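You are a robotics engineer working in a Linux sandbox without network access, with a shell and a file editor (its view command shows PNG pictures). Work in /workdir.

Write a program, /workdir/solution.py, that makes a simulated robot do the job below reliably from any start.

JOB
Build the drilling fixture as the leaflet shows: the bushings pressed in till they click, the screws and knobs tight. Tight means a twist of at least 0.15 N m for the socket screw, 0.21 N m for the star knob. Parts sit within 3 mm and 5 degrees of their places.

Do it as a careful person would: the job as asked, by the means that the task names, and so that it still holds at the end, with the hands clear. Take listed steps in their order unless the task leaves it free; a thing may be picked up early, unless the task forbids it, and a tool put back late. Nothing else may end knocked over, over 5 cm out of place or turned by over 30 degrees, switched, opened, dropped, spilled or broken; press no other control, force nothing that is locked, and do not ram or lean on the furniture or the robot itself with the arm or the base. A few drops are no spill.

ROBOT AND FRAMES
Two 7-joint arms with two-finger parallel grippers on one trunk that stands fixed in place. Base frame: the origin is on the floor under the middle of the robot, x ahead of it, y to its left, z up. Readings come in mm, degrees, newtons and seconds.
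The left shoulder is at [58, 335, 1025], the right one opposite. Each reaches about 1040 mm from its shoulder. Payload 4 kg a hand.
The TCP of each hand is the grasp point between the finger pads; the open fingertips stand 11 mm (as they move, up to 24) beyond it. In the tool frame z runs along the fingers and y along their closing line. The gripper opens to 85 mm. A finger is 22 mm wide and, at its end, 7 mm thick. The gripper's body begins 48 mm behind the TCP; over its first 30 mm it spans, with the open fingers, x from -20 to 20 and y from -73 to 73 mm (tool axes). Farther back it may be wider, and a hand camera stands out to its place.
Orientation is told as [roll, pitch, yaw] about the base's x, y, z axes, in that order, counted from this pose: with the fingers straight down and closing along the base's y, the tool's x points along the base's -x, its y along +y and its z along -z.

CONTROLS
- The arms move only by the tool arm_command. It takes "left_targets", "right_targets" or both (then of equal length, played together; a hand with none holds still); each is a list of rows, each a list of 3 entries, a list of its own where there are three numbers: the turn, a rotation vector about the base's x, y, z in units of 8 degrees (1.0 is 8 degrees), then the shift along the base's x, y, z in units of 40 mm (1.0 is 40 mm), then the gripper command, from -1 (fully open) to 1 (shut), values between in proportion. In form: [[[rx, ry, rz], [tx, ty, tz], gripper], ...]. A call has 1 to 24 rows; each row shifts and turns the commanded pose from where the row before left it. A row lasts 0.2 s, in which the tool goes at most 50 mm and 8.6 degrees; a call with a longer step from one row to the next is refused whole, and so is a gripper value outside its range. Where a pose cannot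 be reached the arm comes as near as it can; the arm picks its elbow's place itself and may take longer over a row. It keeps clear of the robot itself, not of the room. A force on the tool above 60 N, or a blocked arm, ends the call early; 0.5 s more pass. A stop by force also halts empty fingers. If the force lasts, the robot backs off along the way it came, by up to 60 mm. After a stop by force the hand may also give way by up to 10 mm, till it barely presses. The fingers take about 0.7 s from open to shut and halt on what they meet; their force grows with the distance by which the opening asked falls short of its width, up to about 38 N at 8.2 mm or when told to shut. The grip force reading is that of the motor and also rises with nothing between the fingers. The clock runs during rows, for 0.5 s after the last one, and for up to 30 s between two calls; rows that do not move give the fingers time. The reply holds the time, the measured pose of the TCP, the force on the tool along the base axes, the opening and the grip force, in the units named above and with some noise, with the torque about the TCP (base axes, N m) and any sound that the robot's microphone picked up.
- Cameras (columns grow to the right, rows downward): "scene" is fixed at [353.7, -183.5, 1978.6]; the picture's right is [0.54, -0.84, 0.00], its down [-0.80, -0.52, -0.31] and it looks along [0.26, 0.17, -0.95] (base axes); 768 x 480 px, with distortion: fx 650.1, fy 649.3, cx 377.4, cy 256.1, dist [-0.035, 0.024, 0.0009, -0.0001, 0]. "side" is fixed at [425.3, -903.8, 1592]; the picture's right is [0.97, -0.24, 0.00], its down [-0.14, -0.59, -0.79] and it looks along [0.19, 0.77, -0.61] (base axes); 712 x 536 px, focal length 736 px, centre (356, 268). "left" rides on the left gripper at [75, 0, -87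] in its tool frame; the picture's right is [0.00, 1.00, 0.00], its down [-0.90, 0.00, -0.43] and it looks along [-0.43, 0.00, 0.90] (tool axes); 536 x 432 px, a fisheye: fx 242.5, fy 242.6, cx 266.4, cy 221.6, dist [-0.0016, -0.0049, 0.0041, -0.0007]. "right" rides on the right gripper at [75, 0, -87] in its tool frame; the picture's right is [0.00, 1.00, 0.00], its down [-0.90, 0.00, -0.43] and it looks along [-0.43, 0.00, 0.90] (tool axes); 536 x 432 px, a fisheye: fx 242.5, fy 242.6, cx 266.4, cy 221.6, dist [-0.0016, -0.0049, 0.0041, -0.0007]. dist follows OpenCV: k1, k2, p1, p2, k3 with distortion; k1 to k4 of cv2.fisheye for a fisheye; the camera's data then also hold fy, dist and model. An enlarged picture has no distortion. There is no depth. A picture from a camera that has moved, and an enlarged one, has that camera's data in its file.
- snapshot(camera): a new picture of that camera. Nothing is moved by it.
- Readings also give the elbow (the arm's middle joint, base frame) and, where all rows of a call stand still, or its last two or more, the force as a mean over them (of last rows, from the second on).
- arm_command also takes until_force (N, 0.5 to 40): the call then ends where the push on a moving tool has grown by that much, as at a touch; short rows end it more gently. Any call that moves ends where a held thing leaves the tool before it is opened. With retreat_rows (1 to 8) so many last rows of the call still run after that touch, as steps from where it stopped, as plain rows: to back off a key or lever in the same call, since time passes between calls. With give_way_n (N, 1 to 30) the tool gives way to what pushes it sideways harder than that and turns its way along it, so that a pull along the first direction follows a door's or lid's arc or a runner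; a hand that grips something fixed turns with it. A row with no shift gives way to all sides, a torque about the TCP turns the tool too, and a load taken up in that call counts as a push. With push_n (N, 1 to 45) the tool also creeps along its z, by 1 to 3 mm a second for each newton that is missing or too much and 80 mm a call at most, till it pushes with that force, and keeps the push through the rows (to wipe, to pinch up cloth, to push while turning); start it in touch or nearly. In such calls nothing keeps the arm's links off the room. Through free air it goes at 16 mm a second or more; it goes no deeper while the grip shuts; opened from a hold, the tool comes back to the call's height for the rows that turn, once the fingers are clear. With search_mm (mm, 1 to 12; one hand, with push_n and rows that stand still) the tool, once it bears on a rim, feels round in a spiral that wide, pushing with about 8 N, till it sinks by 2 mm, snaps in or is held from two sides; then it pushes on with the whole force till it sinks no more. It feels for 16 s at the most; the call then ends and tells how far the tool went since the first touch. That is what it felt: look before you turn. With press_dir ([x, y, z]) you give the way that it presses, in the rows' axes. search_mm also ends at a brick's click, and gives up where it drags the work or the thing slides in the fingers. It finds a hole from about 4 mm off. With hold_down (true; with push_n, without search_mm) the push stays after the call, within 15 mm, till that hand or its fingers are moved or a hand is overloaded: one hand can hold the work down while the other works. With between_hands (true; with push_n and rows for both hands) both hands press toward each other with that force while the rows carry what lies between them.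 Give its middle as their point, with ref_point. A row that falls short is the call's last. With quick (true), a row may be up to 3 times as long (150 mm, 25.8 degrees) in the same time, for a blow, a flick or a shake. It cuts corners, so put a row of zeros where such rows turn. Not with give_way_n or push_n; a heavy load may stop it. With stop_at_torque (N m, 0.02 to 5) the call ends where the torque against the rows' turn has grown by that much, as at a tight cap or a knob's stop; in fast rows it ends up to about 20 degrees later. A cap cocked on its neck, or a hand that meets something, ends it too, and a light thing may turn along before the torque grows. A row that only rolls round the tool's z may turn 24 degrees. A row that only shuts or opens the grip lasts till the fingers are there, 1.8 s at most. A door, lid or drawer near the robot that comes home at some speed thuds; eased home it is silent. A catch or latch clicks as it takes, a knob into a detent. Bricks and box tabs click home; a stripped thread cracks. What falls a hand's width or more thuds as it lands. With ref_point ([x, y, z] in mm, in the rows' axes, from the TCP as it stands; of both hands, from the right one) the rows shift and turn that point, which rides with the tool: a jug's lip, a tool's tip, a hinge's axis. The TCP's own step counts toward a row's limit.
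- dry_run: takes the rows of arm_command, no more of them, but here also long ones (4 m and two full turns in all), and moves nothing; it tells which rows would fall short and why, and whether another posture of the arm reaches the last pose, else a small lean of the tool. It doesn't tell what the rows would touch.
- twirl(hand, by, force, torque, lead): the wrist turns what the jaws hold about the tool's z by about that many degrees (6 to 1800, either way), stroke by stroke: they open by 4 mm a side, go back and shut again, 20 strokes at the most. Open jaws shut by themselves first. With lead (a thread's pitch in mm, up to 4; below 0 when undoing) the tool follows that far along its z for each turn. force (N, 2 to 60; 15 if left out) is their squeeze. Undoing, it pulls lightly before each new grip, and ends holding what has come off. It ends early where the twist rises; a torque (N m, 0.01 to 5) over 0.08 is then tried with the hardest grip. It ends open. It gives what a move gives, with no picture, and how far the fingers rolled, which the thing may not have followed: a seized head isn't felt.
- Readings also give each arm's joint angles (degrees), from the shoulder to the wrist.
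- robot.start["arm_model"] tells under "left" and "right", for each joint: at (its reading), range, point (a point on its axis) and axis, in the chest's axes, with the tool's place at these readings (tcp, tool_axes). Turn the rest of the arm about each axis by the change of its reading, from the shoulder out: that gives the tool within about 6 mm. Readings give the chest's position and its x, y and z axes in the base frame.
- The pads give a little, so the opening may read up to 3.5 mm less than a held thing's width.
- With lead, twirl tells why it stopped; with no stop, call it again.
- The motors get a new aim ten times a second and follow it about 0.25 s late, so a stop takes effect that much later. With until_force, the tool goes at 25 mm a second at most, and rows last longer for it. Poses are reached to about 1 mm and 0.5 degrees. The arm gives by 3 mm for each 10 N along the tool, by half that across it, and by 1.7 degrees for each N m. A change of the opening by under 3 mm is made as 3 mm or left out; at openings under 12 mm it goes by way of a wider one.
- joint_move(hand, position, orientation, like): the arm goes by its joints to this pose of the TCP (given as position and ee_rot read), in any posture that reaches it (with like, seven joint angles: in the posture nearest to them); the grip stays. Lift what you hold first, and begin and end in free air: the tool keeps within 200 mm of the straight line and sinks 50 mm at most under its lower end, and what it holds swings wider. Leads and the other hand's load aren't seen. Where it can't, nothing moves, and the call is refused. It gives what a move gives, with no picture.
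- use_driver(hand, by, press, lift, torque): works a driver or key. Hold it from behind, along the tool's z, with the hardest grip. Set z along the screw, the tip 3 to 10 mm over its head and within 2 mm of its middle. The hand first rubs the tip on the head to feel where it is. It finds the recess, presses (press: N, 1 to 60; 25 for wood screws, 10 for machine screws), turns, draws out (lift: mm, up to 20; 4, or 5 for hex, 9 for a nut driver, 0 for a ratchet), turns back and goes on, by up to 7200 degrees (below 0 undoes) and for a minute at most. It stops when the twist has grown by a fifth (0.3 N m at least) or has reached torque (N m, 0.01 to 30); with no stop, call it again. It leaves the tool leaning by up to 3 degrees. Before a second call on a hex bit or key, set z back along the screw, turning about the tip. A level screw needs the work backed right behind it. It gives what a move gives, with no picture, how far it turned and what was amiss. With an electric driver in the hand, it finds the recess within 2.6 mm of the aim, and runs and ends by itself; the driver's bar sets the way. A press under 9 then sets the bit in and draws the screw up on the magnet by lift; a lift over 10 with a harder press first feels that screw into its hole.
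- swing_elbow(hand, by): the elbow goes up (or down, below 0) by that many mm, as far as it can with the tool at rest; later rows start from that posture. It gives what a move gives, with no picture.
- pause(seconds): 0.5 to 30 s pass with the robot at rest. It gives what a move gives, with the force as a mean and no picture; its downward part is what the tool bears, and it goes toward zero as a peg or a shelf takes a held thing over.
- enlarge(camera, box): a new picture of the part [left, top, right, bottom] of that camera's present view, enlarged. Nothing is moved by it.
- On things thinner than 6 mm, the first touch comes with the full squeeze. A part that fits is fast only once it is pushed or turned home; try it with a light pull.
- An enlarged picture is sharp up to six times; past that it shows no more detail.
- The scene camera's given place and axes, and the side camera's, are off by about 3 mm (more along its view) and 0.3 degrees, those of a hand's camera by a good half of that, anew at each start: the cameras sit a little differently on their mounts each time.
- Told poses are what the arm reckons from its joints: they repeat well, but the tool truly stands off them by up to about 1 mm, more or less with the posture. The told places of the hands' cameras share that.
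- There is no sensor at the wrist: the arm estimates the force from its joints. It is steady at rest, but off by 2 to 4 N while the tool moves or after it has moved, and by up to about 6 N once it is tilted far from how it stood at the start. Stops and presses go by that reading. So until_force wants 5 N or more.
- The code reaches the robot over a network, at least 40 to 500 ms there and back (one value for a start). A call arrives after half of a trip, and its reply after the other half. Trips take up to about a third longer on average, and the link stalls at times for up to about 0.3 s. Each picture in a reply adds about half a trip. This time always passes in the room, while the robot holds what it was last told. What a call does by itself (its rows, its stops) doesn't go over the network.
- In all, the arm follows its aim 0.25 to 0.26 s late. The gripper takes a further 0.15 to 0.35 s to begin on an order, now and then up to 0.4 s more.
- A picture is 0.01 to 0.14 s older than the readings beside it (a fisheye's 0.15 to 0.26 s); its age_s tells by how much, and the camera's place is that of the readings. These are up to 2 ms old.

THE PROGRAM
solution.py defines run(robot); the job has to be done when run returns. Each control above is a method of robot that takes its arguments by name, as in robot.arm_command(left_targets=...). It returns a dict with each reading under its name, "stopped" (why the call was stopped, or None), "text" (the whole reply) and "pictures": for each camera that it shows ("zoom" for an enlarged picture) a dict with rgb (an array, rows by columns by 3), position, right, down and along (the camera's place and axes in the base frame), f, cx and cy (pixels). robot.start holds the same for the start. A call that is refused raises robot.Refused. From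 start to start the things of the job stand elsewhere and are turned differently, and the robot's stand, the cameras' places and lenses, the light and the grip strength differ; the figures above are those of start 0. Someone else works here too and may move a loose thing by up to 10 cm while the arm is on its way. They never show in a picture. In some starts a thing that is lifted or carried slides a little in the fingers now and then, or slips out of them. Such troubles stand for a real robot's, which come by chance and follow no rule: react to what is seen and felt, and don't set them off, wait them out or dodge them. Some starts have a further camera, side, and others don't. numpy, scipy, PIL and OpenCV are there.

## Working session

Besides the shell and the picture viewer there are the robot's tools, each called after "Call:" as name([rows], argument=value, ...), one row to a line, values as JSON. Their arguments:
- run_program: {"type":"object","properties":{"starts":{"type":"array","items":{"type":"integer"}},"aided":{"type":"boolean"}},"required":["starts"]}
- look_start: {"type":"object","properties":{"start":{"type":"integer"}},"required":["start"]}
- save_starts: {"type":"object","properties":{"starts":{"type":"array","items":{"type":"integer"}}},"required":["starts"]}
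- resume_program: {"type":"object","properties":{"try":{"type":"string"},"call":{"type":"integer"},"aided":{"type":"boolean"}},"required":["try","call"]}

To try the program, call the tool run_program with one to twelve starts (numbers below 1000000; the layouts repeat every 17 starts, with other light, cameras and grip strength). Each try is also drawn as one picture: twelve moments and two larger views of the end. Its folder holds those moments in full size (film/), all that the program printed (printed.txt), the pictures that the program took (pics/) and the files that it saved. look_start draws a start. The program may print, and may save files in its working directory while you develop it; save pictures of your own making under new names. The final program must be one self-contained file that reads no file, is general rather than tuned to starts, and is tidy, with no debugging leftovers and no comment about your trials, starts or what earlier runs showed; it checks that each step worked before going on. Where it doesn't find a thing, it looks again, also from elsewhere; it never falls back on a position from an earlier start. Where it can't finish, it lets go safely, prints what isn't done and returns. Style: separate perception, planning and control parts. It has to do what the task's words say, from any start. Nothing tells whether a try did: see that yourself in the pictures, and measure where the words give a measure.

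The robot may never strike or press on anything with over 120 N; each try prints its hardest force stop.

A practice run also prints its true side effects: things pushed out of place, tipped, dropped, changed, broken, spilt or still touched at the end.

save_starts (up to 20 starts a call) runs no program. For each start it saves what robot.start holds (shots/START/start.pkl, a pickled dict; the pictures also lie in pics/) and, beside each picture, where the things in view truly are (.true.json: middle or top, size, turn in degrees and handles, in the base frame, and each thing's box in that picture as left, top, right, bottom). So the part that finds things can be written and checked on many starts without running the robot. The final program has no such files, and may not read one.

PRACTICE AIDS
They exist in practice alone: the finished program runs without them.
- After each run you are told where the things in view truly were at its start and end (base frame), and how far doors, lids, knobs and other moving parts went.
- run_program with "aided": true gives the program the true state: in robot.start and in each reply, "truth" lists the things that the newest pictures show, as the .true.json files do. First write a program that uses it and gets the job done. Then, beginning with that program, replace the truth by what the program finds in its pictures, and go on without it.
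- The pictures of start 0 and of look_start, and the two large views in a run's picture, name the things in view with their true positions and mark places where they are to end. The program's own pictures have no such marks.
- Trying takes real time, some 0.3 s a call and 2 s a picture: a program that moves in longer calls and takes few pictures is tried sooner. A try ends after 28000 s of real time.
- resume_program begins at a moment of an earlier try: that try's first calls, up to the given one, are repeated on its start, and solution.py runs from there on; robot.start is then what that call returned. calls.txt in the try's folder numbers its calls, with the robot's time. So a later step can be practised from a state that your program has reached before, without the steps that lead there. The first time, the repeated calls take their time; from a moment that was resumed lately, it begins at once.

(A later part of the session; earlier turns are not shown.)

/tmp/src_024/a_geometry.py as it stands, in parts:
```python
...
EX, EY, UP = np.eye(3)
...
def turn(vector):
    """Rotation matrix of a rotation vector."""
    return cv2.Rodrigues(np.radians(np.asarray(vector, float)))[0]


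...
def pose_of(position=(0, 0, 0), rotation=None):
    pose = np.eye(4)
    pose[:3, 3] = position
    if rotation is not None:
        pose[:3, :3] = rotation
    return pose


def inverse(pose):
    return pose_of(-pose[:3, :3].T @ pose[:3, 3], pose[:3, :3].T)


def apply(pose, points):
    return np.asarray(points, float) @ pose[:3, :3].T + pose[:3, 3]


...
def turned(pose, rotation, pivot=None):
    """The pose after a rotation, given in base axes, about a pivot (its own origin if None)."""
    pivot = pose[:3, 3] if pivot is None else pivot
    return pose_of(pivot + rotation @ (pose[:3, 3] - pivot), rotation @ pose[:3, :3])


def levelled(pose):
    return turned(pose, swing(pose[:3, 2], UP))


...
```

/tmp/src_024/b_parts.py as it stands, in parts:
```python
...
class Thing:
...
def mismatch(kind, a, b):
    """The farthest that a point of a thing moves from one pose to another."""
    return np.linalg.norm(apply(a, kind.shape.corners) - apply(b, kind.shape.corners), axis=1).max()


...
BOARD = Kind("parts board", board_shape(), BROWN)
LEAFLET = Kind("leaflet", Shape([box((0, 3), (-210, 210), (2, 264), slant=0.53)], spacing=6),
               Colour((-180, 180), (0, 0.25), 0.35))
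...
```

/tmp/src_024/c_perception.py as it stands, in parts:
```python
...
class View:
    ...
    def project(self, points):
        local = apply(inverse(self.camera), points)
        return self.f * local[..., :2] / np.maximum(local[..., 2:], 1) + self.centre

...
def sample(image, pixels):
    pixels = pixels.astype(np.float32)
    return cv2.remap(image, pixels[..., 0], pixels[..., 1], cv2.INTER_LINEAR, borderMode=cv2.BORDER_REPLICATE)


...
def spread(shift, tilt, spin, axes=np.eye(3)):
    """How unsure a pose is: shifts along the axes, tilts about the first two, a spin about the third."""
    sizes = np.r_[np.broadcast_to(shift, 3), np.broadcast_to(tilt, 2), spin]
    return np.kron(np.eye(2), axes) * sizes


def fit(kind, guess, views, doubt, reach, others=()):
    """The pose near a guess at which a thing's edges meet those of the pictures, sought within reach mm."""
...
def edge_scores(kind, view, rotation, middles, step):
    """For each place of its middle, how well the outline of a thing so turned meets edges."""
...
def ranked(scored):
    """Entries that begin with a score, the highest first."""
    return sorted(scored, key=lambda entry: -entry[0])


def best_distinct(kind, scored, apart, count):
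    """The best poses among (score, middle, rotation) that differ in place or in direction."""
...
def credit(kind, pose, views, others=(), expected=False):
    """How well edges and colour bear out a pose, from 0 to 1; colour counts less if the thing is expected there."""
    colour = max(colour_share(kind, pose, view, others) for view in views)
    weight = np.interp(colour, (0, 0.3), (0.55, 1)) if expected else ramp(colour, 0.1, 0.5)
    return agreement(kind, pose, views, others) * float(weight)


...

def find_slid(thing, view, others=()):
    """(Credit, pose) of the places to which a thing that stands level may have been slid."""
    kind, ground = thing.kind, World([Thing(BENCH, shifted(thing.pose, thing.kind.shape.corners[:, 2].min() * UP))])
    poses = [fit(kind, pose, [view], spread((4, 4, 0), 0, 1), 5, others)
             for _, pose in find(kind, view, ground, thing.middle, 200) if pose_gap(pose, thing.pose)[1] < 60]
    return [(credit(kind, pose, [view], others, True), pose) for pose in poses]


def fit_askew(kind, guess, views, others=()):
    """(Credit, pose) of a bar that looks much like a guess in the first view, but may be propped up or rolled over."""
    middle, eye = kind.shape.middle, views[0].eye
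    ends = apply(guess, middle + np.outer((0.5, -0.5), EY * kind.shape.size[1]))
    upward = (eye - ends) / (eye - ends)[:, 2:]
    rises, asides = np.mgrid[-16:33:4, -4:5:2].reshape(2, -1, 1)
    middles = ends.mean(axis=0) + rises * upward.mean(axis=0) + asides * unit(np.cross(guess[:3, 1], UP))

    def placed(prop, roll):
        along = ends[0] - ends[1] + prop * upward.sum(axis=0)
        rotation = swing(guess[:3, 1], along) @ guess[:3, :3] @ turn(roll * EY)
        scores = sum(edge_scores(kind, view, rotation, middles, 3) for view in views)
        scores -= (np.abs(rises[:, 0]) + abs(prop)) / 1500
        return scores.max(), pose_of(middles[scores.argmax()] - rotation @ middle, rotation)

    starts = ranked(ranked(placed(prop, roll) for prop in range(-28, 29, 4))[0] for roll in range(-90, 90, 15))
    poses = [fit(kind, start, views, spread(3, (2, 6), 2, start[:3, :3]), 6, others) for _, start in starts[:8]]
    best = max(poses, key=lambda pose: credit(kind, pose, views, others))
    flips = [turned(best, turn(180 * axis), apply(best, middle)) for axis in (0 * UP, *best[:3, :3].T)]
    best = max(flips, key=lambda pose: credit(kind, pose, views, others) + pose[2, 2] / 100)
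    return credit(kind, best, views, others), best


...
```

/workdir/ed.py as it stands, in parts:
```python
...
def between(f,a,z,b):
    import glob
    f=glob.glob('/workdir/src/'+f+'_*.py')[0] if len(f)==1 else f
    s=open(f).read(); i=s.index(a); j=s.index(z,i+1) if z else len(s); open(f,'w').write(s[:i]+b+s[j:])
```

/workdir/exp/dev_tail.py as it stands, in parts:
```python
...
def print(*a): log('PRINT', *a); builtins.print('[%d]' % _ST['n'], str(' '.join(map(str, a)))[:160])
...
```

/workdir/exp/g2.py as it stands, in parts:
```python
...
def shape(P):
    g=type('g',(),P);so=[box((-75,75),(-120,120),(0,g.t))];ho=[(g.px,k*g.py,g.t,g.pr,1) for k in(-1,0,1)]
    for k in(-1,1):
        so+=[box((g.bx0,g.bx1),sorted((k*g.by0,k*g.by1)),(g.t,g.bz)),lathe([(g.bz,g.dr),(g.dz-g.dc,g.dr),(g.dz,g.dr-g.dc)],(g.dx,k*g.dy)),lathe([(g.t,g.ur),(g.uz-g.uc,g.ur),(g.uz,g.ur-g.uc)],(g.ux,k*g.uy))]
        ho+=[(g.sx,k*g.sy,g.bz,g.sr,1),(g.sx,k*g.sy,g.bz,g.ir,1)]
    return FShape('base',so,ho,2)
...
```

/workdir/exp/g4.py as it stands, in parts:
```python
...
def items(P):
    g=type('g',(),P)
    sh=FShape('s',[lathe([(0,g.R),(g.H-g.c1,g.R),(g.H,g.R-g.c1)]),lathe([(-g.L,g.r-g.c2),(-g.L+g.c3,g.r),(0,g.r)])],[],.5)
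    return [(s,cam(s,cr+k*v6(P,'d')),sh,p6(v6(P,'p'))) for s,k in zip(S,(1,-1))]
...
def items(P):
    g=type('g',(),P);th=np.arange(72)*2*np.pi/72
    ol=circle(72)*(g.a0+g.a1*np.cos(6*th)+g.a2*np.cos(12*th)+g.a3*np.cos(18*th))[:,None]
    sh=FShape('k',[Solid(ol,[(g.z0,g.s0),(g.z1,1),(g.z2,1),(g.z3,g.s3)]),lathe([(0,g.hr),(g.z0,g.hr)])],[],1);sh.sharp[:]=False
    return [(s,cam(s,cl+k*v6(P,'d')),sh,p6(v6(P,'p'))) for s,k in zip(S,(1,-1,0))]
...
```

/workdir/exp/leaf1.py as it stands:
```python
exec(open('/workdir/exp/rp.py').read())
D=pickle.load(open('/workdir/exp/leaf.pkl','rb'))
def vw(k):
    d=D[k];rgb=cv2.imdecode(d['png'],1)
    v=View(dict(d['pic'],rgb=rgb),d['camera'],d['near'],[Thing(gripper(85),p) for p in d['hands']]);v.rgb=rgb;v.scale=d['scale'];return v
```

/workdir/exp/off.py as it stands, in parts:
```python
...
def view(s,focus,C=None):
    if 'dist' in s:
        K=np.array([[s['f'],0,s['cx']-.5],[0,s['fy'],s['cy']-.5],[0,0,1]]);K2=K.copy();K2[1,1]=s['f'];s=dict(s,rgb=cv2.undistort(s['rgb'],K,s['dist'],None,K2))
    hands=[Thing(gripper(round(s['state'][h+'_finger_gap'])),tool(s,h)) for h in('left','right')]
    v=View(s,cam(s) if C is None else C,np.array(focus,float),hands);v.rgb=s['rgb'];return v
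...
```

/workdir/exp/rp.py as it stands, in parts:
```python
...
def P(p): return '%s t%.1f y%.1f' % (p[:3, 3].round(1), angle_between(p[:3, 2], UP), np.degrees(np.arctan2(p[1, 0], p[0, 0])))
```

View /workdir/pics/a.png

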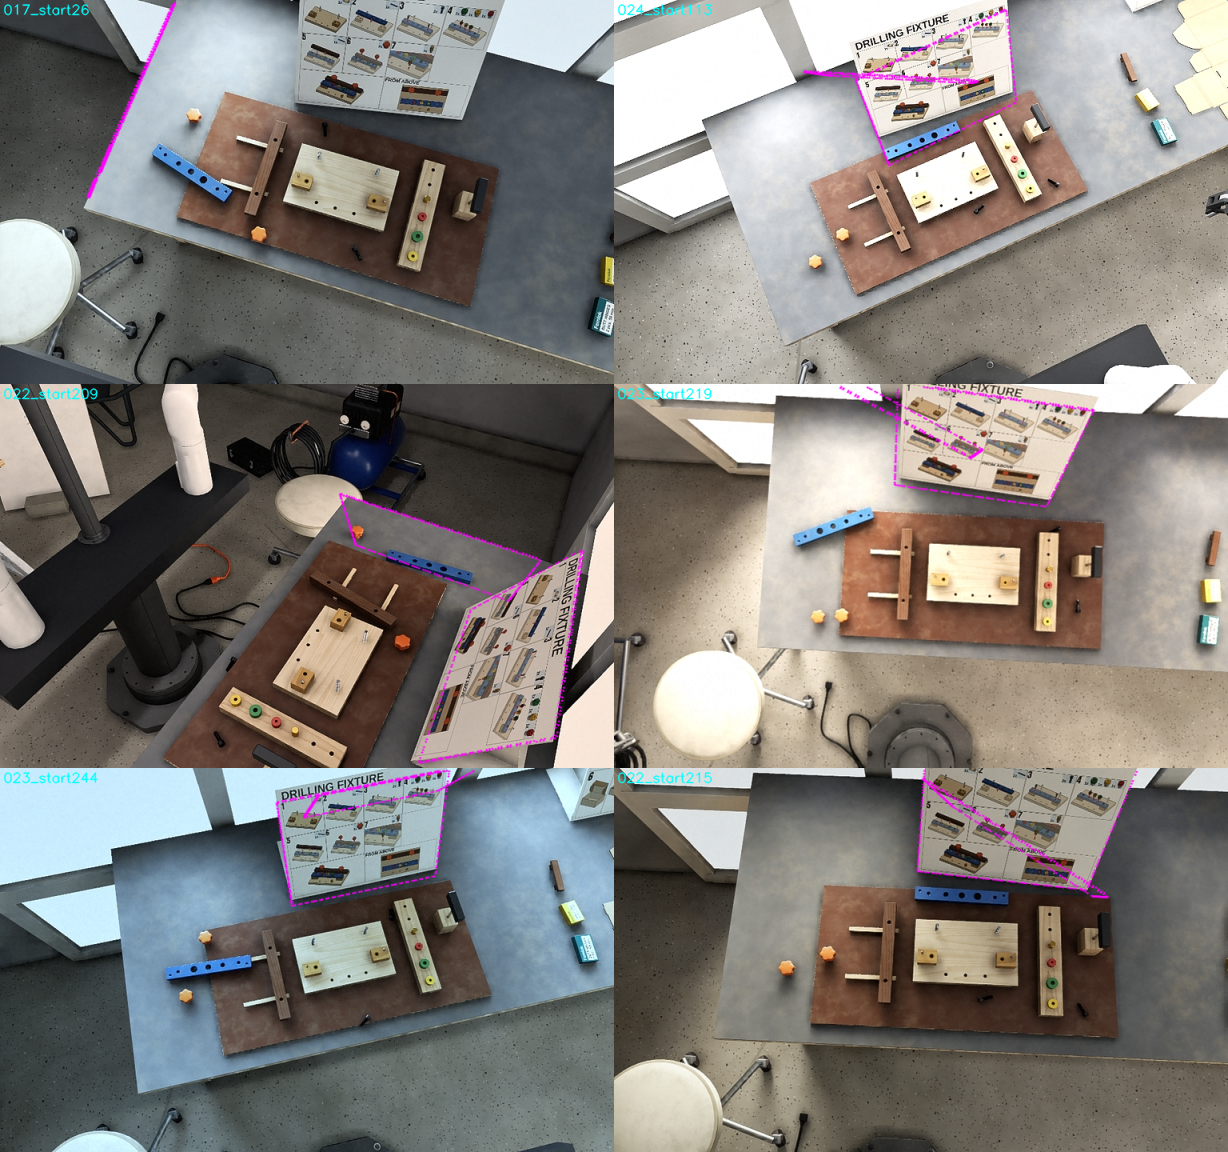

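```bash
cd /workdir; export OMP_NUM_THREADS=1; PYTHONPATH=. python - <<'E'
from ed import *
between('c','def find_slid(','def fit_askew(','''def find_slid(thing, view, within, others=()):
    """(Credit, pose) of a thing that stands level, but may be off its place by so much in x and y and turned."""
    kind = thing.kind
    step = max(kind.shape.radius / 40, 2 / view.scale)
    middles = thing.middle + np.mgrid[-within[0]:within[0]:step, -within[1]:within[1]:step, :1].reshape(3, -1).T
    scored = []
    for yaw in range(-40, 41, 2):
        rotation = turn(yaw * UP) @ thing.pose[:3, :3]
        scores = edge_scores(kind, view, rotation, middles, step)
        scored += [(scores[i], middles[i], rotation) for i in np.argsort(-scores)[:3]]
    poses = [fit(kind, pose, [view], spread((step, step, 0), 0, 2), 1.5 * step, others)
             for pose in best_distinct(kind, scored, 2 * step, 8)]
    return ranked((credit(kind, pose, [view], others, True), pose) for pose in poses)[0]


''')
E
cat ed.py; grep -n "def find_slid" -A16 src/c_perception.py | tail -5
timeout 560 python - <<'E'
exec(open('/workdir/exp/leaf1.py').read())
for k,d in D.items():
    v=vw(k);b=levelled(d['board']);t=time.time()
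    g=pose_of(d['near'],b[:3,:3])
    tb,pb=find_slid(Thing(BOARD,g),v,(120,120));t1=time.time()
    tl,pl=find_slid(Thing(LEAFLET,pb@pose_of((300,0,-9))),v,(130,300))
    print(k,'board %.2f %.1f'%(tb,mismatch(BOARD,pb,b)),'| leaf %.2f'%tl,P(inverse(pb)@pl),'old %.2f d%.0f'%(d['res'][0][0],mismatch(LEAFLET,pl,d['res'][0][1])),'%.1fs %.1fs'%(t1-t,time.time()-t1),flush=True)
E
```

```text
def sub(f,a,b,n=1):
    import glob
    f=glob.glob('/workdir/src/'+f+'_*.py')[0] if len(f)==1 else f
    s=open(f).read(); assert s.count(a)>=1,('missing',f,a[:60]); assert n==0 or s.count(a)==n,('count',s.count(a),a[:60]); open(f,'w').write(s.replace(a,b))
def between(f,a,z,b):
    import glob
    f=glob.glob('/workdir/src/'+f+'_*.py')[0] if len(f)==1 else f
    s=open(f).read(); i=s.index(a); j=s.index(z,i+1) if z else len(s); open(f,'w').write(s[:i]+b+s[j:])
341-    return ranked((credit(kind, pose, [view], others, True), pose) for pose in poses)[0]
342-
343-
344-def fit_askew(kind, guess, views, others=()):
345-    """(Credit, pose) of a bar that looks much like a guess in the first view, but may be propped up or rolled over."""
015_start1 board 0.55 32.2 | leaf 0.66 [240.7 -22.1  -9. ] t0.0 y6.7 old 0.72 d40 0.5s 1.1s
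015_start10 board 0.52 34.2 | leaf 0.80 [239.3 -28.   -9. ] t0.0 y6.8 old 0.86 d41 0.5s 1.1s
015_start14 board 0.57 31.8 | leaf 0.67 [251.  -72.8  -9. ] t0.0 y4.6 old 0.66 d38 0.5s 1.1s
015_start4 board 0.49 35.5 | leaf 0.78 [237.5 -57.4  -9. ] t0.0 y-6.6 old 0.91 d42 0.5s 1.1s
015_start6 board 0.54 31.1 | leaf 0.74 [ 207.2 -113.4   -9. ] t0.0 y0.3 old 0.79 d36 0.5s 1.2s
015_start7 board 0.54 30.4 | leaf 0.72 [253.2  -4.2  -9. ] t0.0 y0.7 old 0.74 d39 0.5s 1.3s
016_start17 board 0.52 31.8 | leaf 0.67 [221.2   6.4  -9. ] t0.0 y3.3 old 0.76 d41 0.6s 1.1s
016_start19 board 0.59 31.2 | leaf 0.75 [227.2 121.   -9. ] t0.0 y1.0 old 0.80 d37 0.5s 1.2s
016_start20 board 0.43 31.5 | leaf 0.64 [ 220.  -121.4   -9. ] t0.0 y1.1 old 0.89 d36 0.5s 1.1s
016_start22 board 0.50 31.5 | leaf 0.76 [237.3  72.2  -9. ] t0.0 y1.1 old 0.69 d37 0.5s 1.1s
016_start24 board 0.54 34.3 | leaf 0.64 [250.  -10.3  -9. ] t0.0 y1.1 old 0.88 d35 0.5s 1.1s
016_start28 board 0.59 32.9 | leaf 0.79 [200.3 -84.2  -9. ] t0.0 y-3.9 old 0.83 d41 0.5s 1.1s
017_start25 board 0.49 30.5 | leaf 0.74 [198.6  70.7  -9. ] t0.0 y-0.1 old 0.78 d43 0.5s 1.1s
017_start26 board 0.50 32.5 | leaf 0.63 [229.7 -31.9  -9. ] t0.0 y10.7 old 0.54 d917 0.5s 1.1s
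017_start29 board 0.55 32.4 | leaf 0.64 [234.1 -39.2  -9. ] t0.0 y3.0 old 0.88 d33 0.5s 1.0s
017_start30 board 0.56 28.7 | leaf 0.65 [232.9 -97.1  -9. ] t0.0 y1.1 old 0.86 d36 0.5s 1.0s
017_start32 board 0.59 35.4 | leaf 0.68 [244.5   2.1  -9. ] t0.0 y-5.8 old 0.76 d45 0.5s 1.0s
017_start33 board 0.53 32.3 | leaf 0.78 [231.1  29.7  -9. ] t0.0 y-3.0 old 0.77 d38 0.5s 1.1s
017_start41 board 0.54 29.3 | leaf 0.69 [248.    6.1  -9. ] t0.0 y1.0 old 0.71 d37 0.5s 1.0s
018_start21 board 0.56 30.5 | leaf 0.73 [236.1 -48.2  -9. ] t0.0 y-7.0 old 0.84 d32 0.4s 0.9s
018_start23 board 0.56 30.7 | leaf 0.74 [ 208.2 -112.9   -9. ] t0.0 y0.4 old 0.78 d36 0.4s 1.0s
018_start27 board 0.50 31.6 | leaf 0.77 [236.7 -15.9  -9. ] t0.0 y6.9 old 0.75 d39 0.5s 1.2s
018_start31 board 0.59 32.8 | leaf 0.82 [250.2 -71.8  -9. ] t0.0 y4.4 old 0.84 d40 0.5s 1.2s
018_start36 board 0.49 31.2 | leaf 0.71 [220.1 120.5  -9. ] t0.0 y1.3 old 0.81 d39 0.5s 1.1s
018_start39 board 0.53 34.6 | leaf 0.74 [235.8  84.3  -9. ] t0.0 y2.2 old 0.69 d38 0.5s 1.1s
020_start106 board 0.82 0.8 | leaf 0.77 [243.  -51.9  -9. ] t0.0 y-5.3 old 0.73 d2 0.5s 1.1s
020_start109 board 0.76 0.2 | leaf 0.82 [262.8   7.5  -9. ] t0.0 y1.0 old 0.85 d3 0.5s 1.1s
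020_start112 board 0.81 0.7 | leaf 0.72 [241.  -13.2  -9. ] t0.0 y5.5 old 0.75 d7 0.4s 0.8s
020_start113 board 0.82 0.4 | leaf 0.73 [202.9 -86.1  -9. ] t0.0 y-4.3 old 0.55 d546 0.5s 1.1s
020_start116 board 0.79 0.5 | leaf 0.87 [261.6 -72.3  -9. ] t0.0 y4.6 old 0.84 d1 0.5s 1.2s
020_start18 board 0.85 1.0 | leaf 0.72 [244.8  -6.1  -9. ] t0.0 y4.5 old 0.75 d12 0.5s 0.8s
020_start36 board 0.79 0.5 | leaf 0.81 [236.6 123.8  -9. ] t0.0 y1.3 old 0.81 d2 0.6s 1.2s
022_start207 board 0.85 0.5 | leaf 0.81 [ 235.2 -126.9   -9. ] t0.0 y0.7 old 0.79 d9 0.5s 1.3s
022_start208 board 0.84 0.5 | leaf 0.85 [249.4 -51.3  -9. ] t0.0 y-6.8 old 0.84 d2 0.6s 1.3s
022_start209 board 0.80 0.1 | leaf 0.46 [227.1  70.5  -9. ] t0.0 y-0.5 old 0.49 d614 0.5s 1.4s
022_start210 board 0.77 0.6 | leaf 0.82 [ 220.9 -116.3   -9. ] t0.0 y0.7 old 0.85 d3 0.6s 1.2s
022_start211 board 0.77 0.6 | leaf 0.71 [262.2   5.5  -9. ] t0.0 y1.0 old 0.68 d2 0.5s 1.1s
022_start215 board 0.79 0.5 | leaf 0.83 [203.4 -86.5  -9. ] t0.0 y-4.1 old 0.86 d3 0.6s 1.2s
022_start220 board 0.83 0.2 | leaf 0.84 [241.9  30.3  -9. ] t0.0 y-2.5 old 0.83 d3 0.6s 1.3s
023_start219 board 0.80 0.9 | leaf 0.67 [249.5   1.4  -9. ] t0.0 y-3.7 old 0.44 d32 0.5s 1.2s
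023_start221 board 0.75 0.3 | leaf 0.85 [233.2   7.5  -9. ] t0.0 y3.0 old 0.83 d2 0.5s 1.2s
023_start227 board 0.78 0.5 | leaf 0.85 [ 209.  -115.5   -9. ] t0.0 y0.6 old 0.85 d2 0.5s 1.0s
023_start236 board 0.78 0.5 | leaf 0.86 [257.2   2.7  -9. ] t0.0 y-5.4 old 0.85 d2 0.5s 1.1s
023_start244 board 0.34 152.1 | leaf 0.32 [154.7  96.5  -9. ] t0.0 y15.1 old 0.53 d594 0.5s 1.3s
023_start261 board 0.75 0.9 | leaf 0.85 [ 219.5 -118.4   -9. ] t0.0 y0.9 old 0.84 d3 0.5s 1.3s
024_start112 board 0.81 0.8 | leaf 0.72 [238.7 -15.6  -9. ] t0.0 y6.7 old 0.75 d3 0.5s 0.9s
024_start113 board 0.81 0.4 | leaf 0.73 [202.9 -86.   -9. ] t0.0 y-4.3 old 0.55 d546 0.6s 1.3s
024_start116 board 0.79 0.6 | leaf 0.87 [261.6 -72.3  -9. ] t0.0 y4.6 old 0.84 d1 0.6s 1.2s
024_start230 board 0.78 0.5 | leaf 0.85 [232.  -32.8  -9. ] t0.0 y10.7 old 0.88 d3 0.5s 1.0s
024_start233 board 0.79 0.6 | leaf 0.78 [243.6 -26.9  -9. ] t0.0 y3.3 old 0.78 d2 0.5s 1.1s
024_start240 board 0.82 0.8 | leaf 0.78 [239.6 125.5  -9. ] t0.0 y0.7 old 0.73 d11 0.4s 0.8s
024_start36 board 0.79 0.4 | leaf 0.81 [236.8 123.9  -9. ] t0.0 y1.3 old 0.81 d2 0.5s 0.9s
```

```bash
cd /workdir; export OMP_NUM_THREADS=1; W=150 ./L 023_start244 0 14 | head -30
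timeout 500 python - <<'E'
exec(open('/workdir/exp/leaf1.py').read())
o=[]
for k,d in D.items():
    if k>'019': continue
    v=vw(k);b=levelled(d['board'])
    g=pose_of([*d['near'][:2],b[2,3]],b[:3,:3])
    tb,pb=find_slid(Thing(BOARD,g),v,(120,120))
    tl,pl=find_slid(Thing(LEAFLET,pb@pose_of((300,0,-9))),v,(130,300))
    o.append('%s b%.2f/%.1f l%.2f/%.0f'%(k[9:],tb,mismatch(BOARD,pb,b),tl,mismatch(LEAFLET,pl,d['res'][0][1])))
print('; '.join(o))
E
```

```text
[11] #3 fit base [ 804. -248.4 733. ] t0.0 y-0.3 d[ 6.23 -8.13 -16.61] a1.1
[11] #4 fit base [ 805.9 -249.6 730.3] t0.0 y-179.8 d[ 8.07 -9.32 -19.28] a0.6
[11] #5 agreement base 0.21
[11] #6 agreement base 0.20
[11] #8 find leaflet [0.53 0.45 0.42] [ 910.8 -161.8 721.7] t0.1 y0.2
[13] #10 fit base [ 647.7 -246.5 785.3] t0.0 y-86.6 d[ 5.28 -4.59 -9.37] a3.0
[13] #11 fit base [ 639.3 -233.6 817.2] t0.0 y91.4 d[-3.2 8.29 22.46] a1.0
[13] #12 agreement base 0.16
[13] #13 agreement base 0.11
[13] #14 find parts board [0.35 0.24 0.14] [694.9 -99.9 784.9] t0.1 y-179.9
[13] #15 find leaflet [0.69 0.41 0.36] [ 904.4 -159.8 774.2] t0.0 y0.6
1 b0.84/0.1 l0.72/2; 10 b0.77/0.1 l0.86/2; 14 b0.83/0.0 l0.69/1; 4 b0.81/0.1 l0.89/3; 6 b0.78/0.1 l0.80/1; 7 b0.79/0.2 l0.74/2; 17 b0.78/0.1 l0.79/2; 19 b0.81/0.1 l0.81/2; 20 b0.83/0.1 l0.88/2; 22 b0.79/0.0 l0.75/9; 24 b0.82/0.1 l0.86/2; 28 b0.81/0.1 l0.83/2; 25 b0.80/0.1 l0.85/9; 26 b0.76/0.0 l0.72/930; 29 b0.81/0.1 l0.88/2; 30 b0.79/0.1 l0.84/2; 32 b0.80/0.1 l0.76/2; 33 b0.80/0.0 l0.77/2; 41 b0.80/0.1 l0.71/2; 21 b0.82/0.1 l0.84/1; 23 b0.77/0.1 l0.79/1; 27 b0.79/0.1 l0.75/1; 31 b0.85/0.1 l0.84/1; 36 b0.79/0.0 l0.80/2; 39 b0.85/0.1 l0.85/10
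```

```bash
cd /workdir; export OMP_NUM_THREADS=1; grep -n -E "find base|agreement base|calibrate|PRINT" runs/023_start244/log.txt | cut -c1-140 | head -32; for d in runs/0{15,16,17,18,20,22,23,24}_*; do [ -f $d/log.txt ] && echo -n "$(basename $d | cut -c10-):$(awk '/calibrate/{exit} /find base/{n++} END{print n}' $d/log.txt) "; done; echo; cat build.sh; ls exp
```

```text
9:[11 23s]   #5 agreement base 0.21 (0.0s)
10:[11 23s]   #6 agreement base 0.20 (0.0s)
14:[13 23s]   #12 agreement base 0.16 (0.0s)
15:[13 23s]   #13 agreement base 0.11 (0.0s)
20:[15 23s]   #19 agreement base 0.22 (0.0s)
21:[15 23s]   #20 agreement base 0.22 (0.0s)
25:[17 23s]   #26 agreement base 0.17 (0.0s)
26:[17 23s]   #27 agreement base 0.15 (0.0s)
30:[19 23s]   #33 agreement base 0.13 (0.0s)
31:[19 23s]   #34 agreement base 0.09 (0.0s)
36:[24 97s]   #38 find base [0.9  0.54 0.43] [723.7 -48.5 750.1] t0.0 y-0.1 (4.2s)
39:[25 97s]   #41 agreement base 0.79 (0.0s)
40:[25 97s]   #42 agreement base 0.32 (0.0s)
45:[28 120s] >> calibrate left
49:[33 129s]   #48 agreement base 0.85 (0.0s)
52:[37 134s]   #51 agreement base 0.88 (0.0s)
56:[42 142s]   #54 agreement base 0.91 (0.0s)
59:[46 147s]   #57 agreement base 0.91 (0.0s)
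63:[49 154s] >> calibrate right
67:[54 162s]   #62 agreement base 0.95 (0.0s)
70:[58 167s]   #65 agreement base 0.92 (0.0s)
74:[63 175s]   #68 agreement base 0.83 (0.0s)
77:[67 180s]   #71 agreement base 0.93 (0.0s)
83:[73 193s]   #75 agreement base 0.96 (0.0s)
383:[284 509s] PRINT Setback: the fingers cannot get at the socket screw.
551:[425 702s] PRINT Not done: left screw, right screw, red bushing, yellow bushing, green bushing, fence, left knob, right knob, stop pin.
552:[425 702s] PRINT real 1037 cpu 283 sim 702 MB 452
0:1 1:1 10:1 11:1 13:1 14:1 2:1 4:1 6:1 7:1 17:1 19:1 20:1 22:1 24:1 28:1 25:1 26:1 29:1 30:1 32:1 33:1 41:1 18: 21:1 23:1 27:1 31:1 36:1 39:1 106:1 109:1 112:1 113:1 116:1 18:1 36:1 207:1 208:1 209:1 210:1 211:1 215:1 220:1 219:1 221:1 227:1 236:1 244:1 261:1 112:1 113:1 116:1 230:1 233:1 240:1 36:1 
#!/bin/bash
# ./build.sh -> final; ./build.sh dev [extra files] -> with the logging wrapper
cd /workdir; cat src/[a-z]_*.py > solution.py
if [ "$1" = dev ]; then shift; cat exp/dev_tail.py "$@" >> solution.py; fi
python3 -m py_compile solution.py && wc -l solution.py; python3 -m pyflakes solution.py 2>/dev/null
cp.py
dev_tail.py
drops.py
drops2.py
e1.py
e2.py
e3.py
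e4.py
e5.py
e6.py
g1.py
g2.py
g3.py
g4.py
geo.py
hdr.py
leaf.pkl
leaf0.py
leaf1.py
lib.py
mock.py
off.py
ortho.py
part1.py
poses.pkl
rp.py
shim.py
short.py
t2.py
t4.py
t5.py
t6.py
watch.py
watch2.py
worlds.pkl
x1.py
x2.py
```

```bash
cd /workdir; export OMP_NUM_THREADS=1; grep -E "refit (base|parts)" runs/023_start244/log.txt | cut -c1-70 | head -4
timeout 500 python - <<'E'
exec(open('/workdir/exp/leaf1.py').read())
rows=[]
for k,d in D.items():
    v=vw(k);b=levelled(d['board'])
    if '244' in k: b=pose_of([715,-50,749])
    def hsv(pts):
        c=np.median(sample(v.image,v.project(apply(b,pts))[None])[0],axis=0)
        return cv2.cvtColor(c[None,None].astype(np.float32),cv2.COLOR_RGB2HSV)[0,0]
    g=np.mgrid[-20:50:10,-40:41:10,18:19].reshape(3,-1).T
    g2=np.mgrid[-150:-90:10,-100:101:20,0:1].reshape(3,-1).T
    rows.append((k[9:],hsv(g),hsv(g2)))
rows.sort(key=lambda r:r[1][0])
for r in rows[:6]+rows[-8:]: print(*r)
print('board hue',sorted(round((float(r[2][0])+180)%360-180) for r in rows)); print('board sat',sorted(round(float(r[2][1]),2) for r in rows)[::5]);print('base sat',sorted(round(float(r[1][1]),2) for r in rows)[::5],'val',sorted(round(float(r[1][2]),2) for r in rows)[:8])
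E
```

```text
[76 193s]   #78 refit parts board 0.78 [714.8 -50.3 749.5] t0.0 y-0.1 
[77 193s]   #79 refit base 0.81 [725.  -50.4 749.5] t0.0 y-0.1 d[ 0.07
[172 363s]   #246 refit parts board 0.81 [714.9 -50.4 749.5] t0.0 y-0.
[173 363s]   #247 refit base 0.96 [724.9 -50.4 749.5] t0.0 y-0.1 d[ 0.
1 [30.66  0.16  0.99] [17.86  0.46  0.52]
209 [31.13  0.26  0.85] [17.56  0.51  0.32]
116 [32.66  0.13  0.87] [15.36  0.4   0.35]
116 [32.72  0.13  0.87] [15.26  0.4   0.35]
18 [34.12  0.2   0.8 ] [15.27  0.47  0.31]
240 [34.9   0.18  0.74] [15.33  0.43  0.3 ]
26 [53.41  0.11  0.74] [17.71  0.42  0.29]
17 [55.25  0.06  0.96] [18.73  0.35  0.51]
113 [55.33  0.    1.  ] [18.25  0.39  0.62]
113 [56.61  0.    1.  ] [18.23  0.39  0.62]
112 [59.37  0.04  1.  ] [18.68  0.37  0.54]
112 [59.54  0.04  1.  ] [17.75  0.37  0.54]
10 [76.43  0.08  0.88] [22.83  0.37  0.42]
244 [143.76   0.09   0.78] [22.    0.29  0.29]
board hue [-97, 0, 14, 15, 15, 15, 15, 15, 16, 16, 16, 16, 17, 17, 17, 17, 18, 18, 18, 18, 18, 18, 18, 18, 18, 18, 18, 18, 18, 18, 18, 18, 19, 19, 19, 19, 19, 20, 20, 20, 20, 20, 20, 21, 21, 21, 21, 21, 21, 21, 22, 23]
board sat [0.13, 0.35, 0.37, 0.39, 0.4, 0.4, 0.43, 0.45, 0.47, 0.5, 0.51]
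base sat [0.0, 0.07, 0.09, 0.11, 0.12, 0.13, 0.15, 0.17, 0.19, 0.22, 0.26] val [0.65, 0.73, 0.74, 0.74, 0.75, 0.75, 0.77, 0.78]
```

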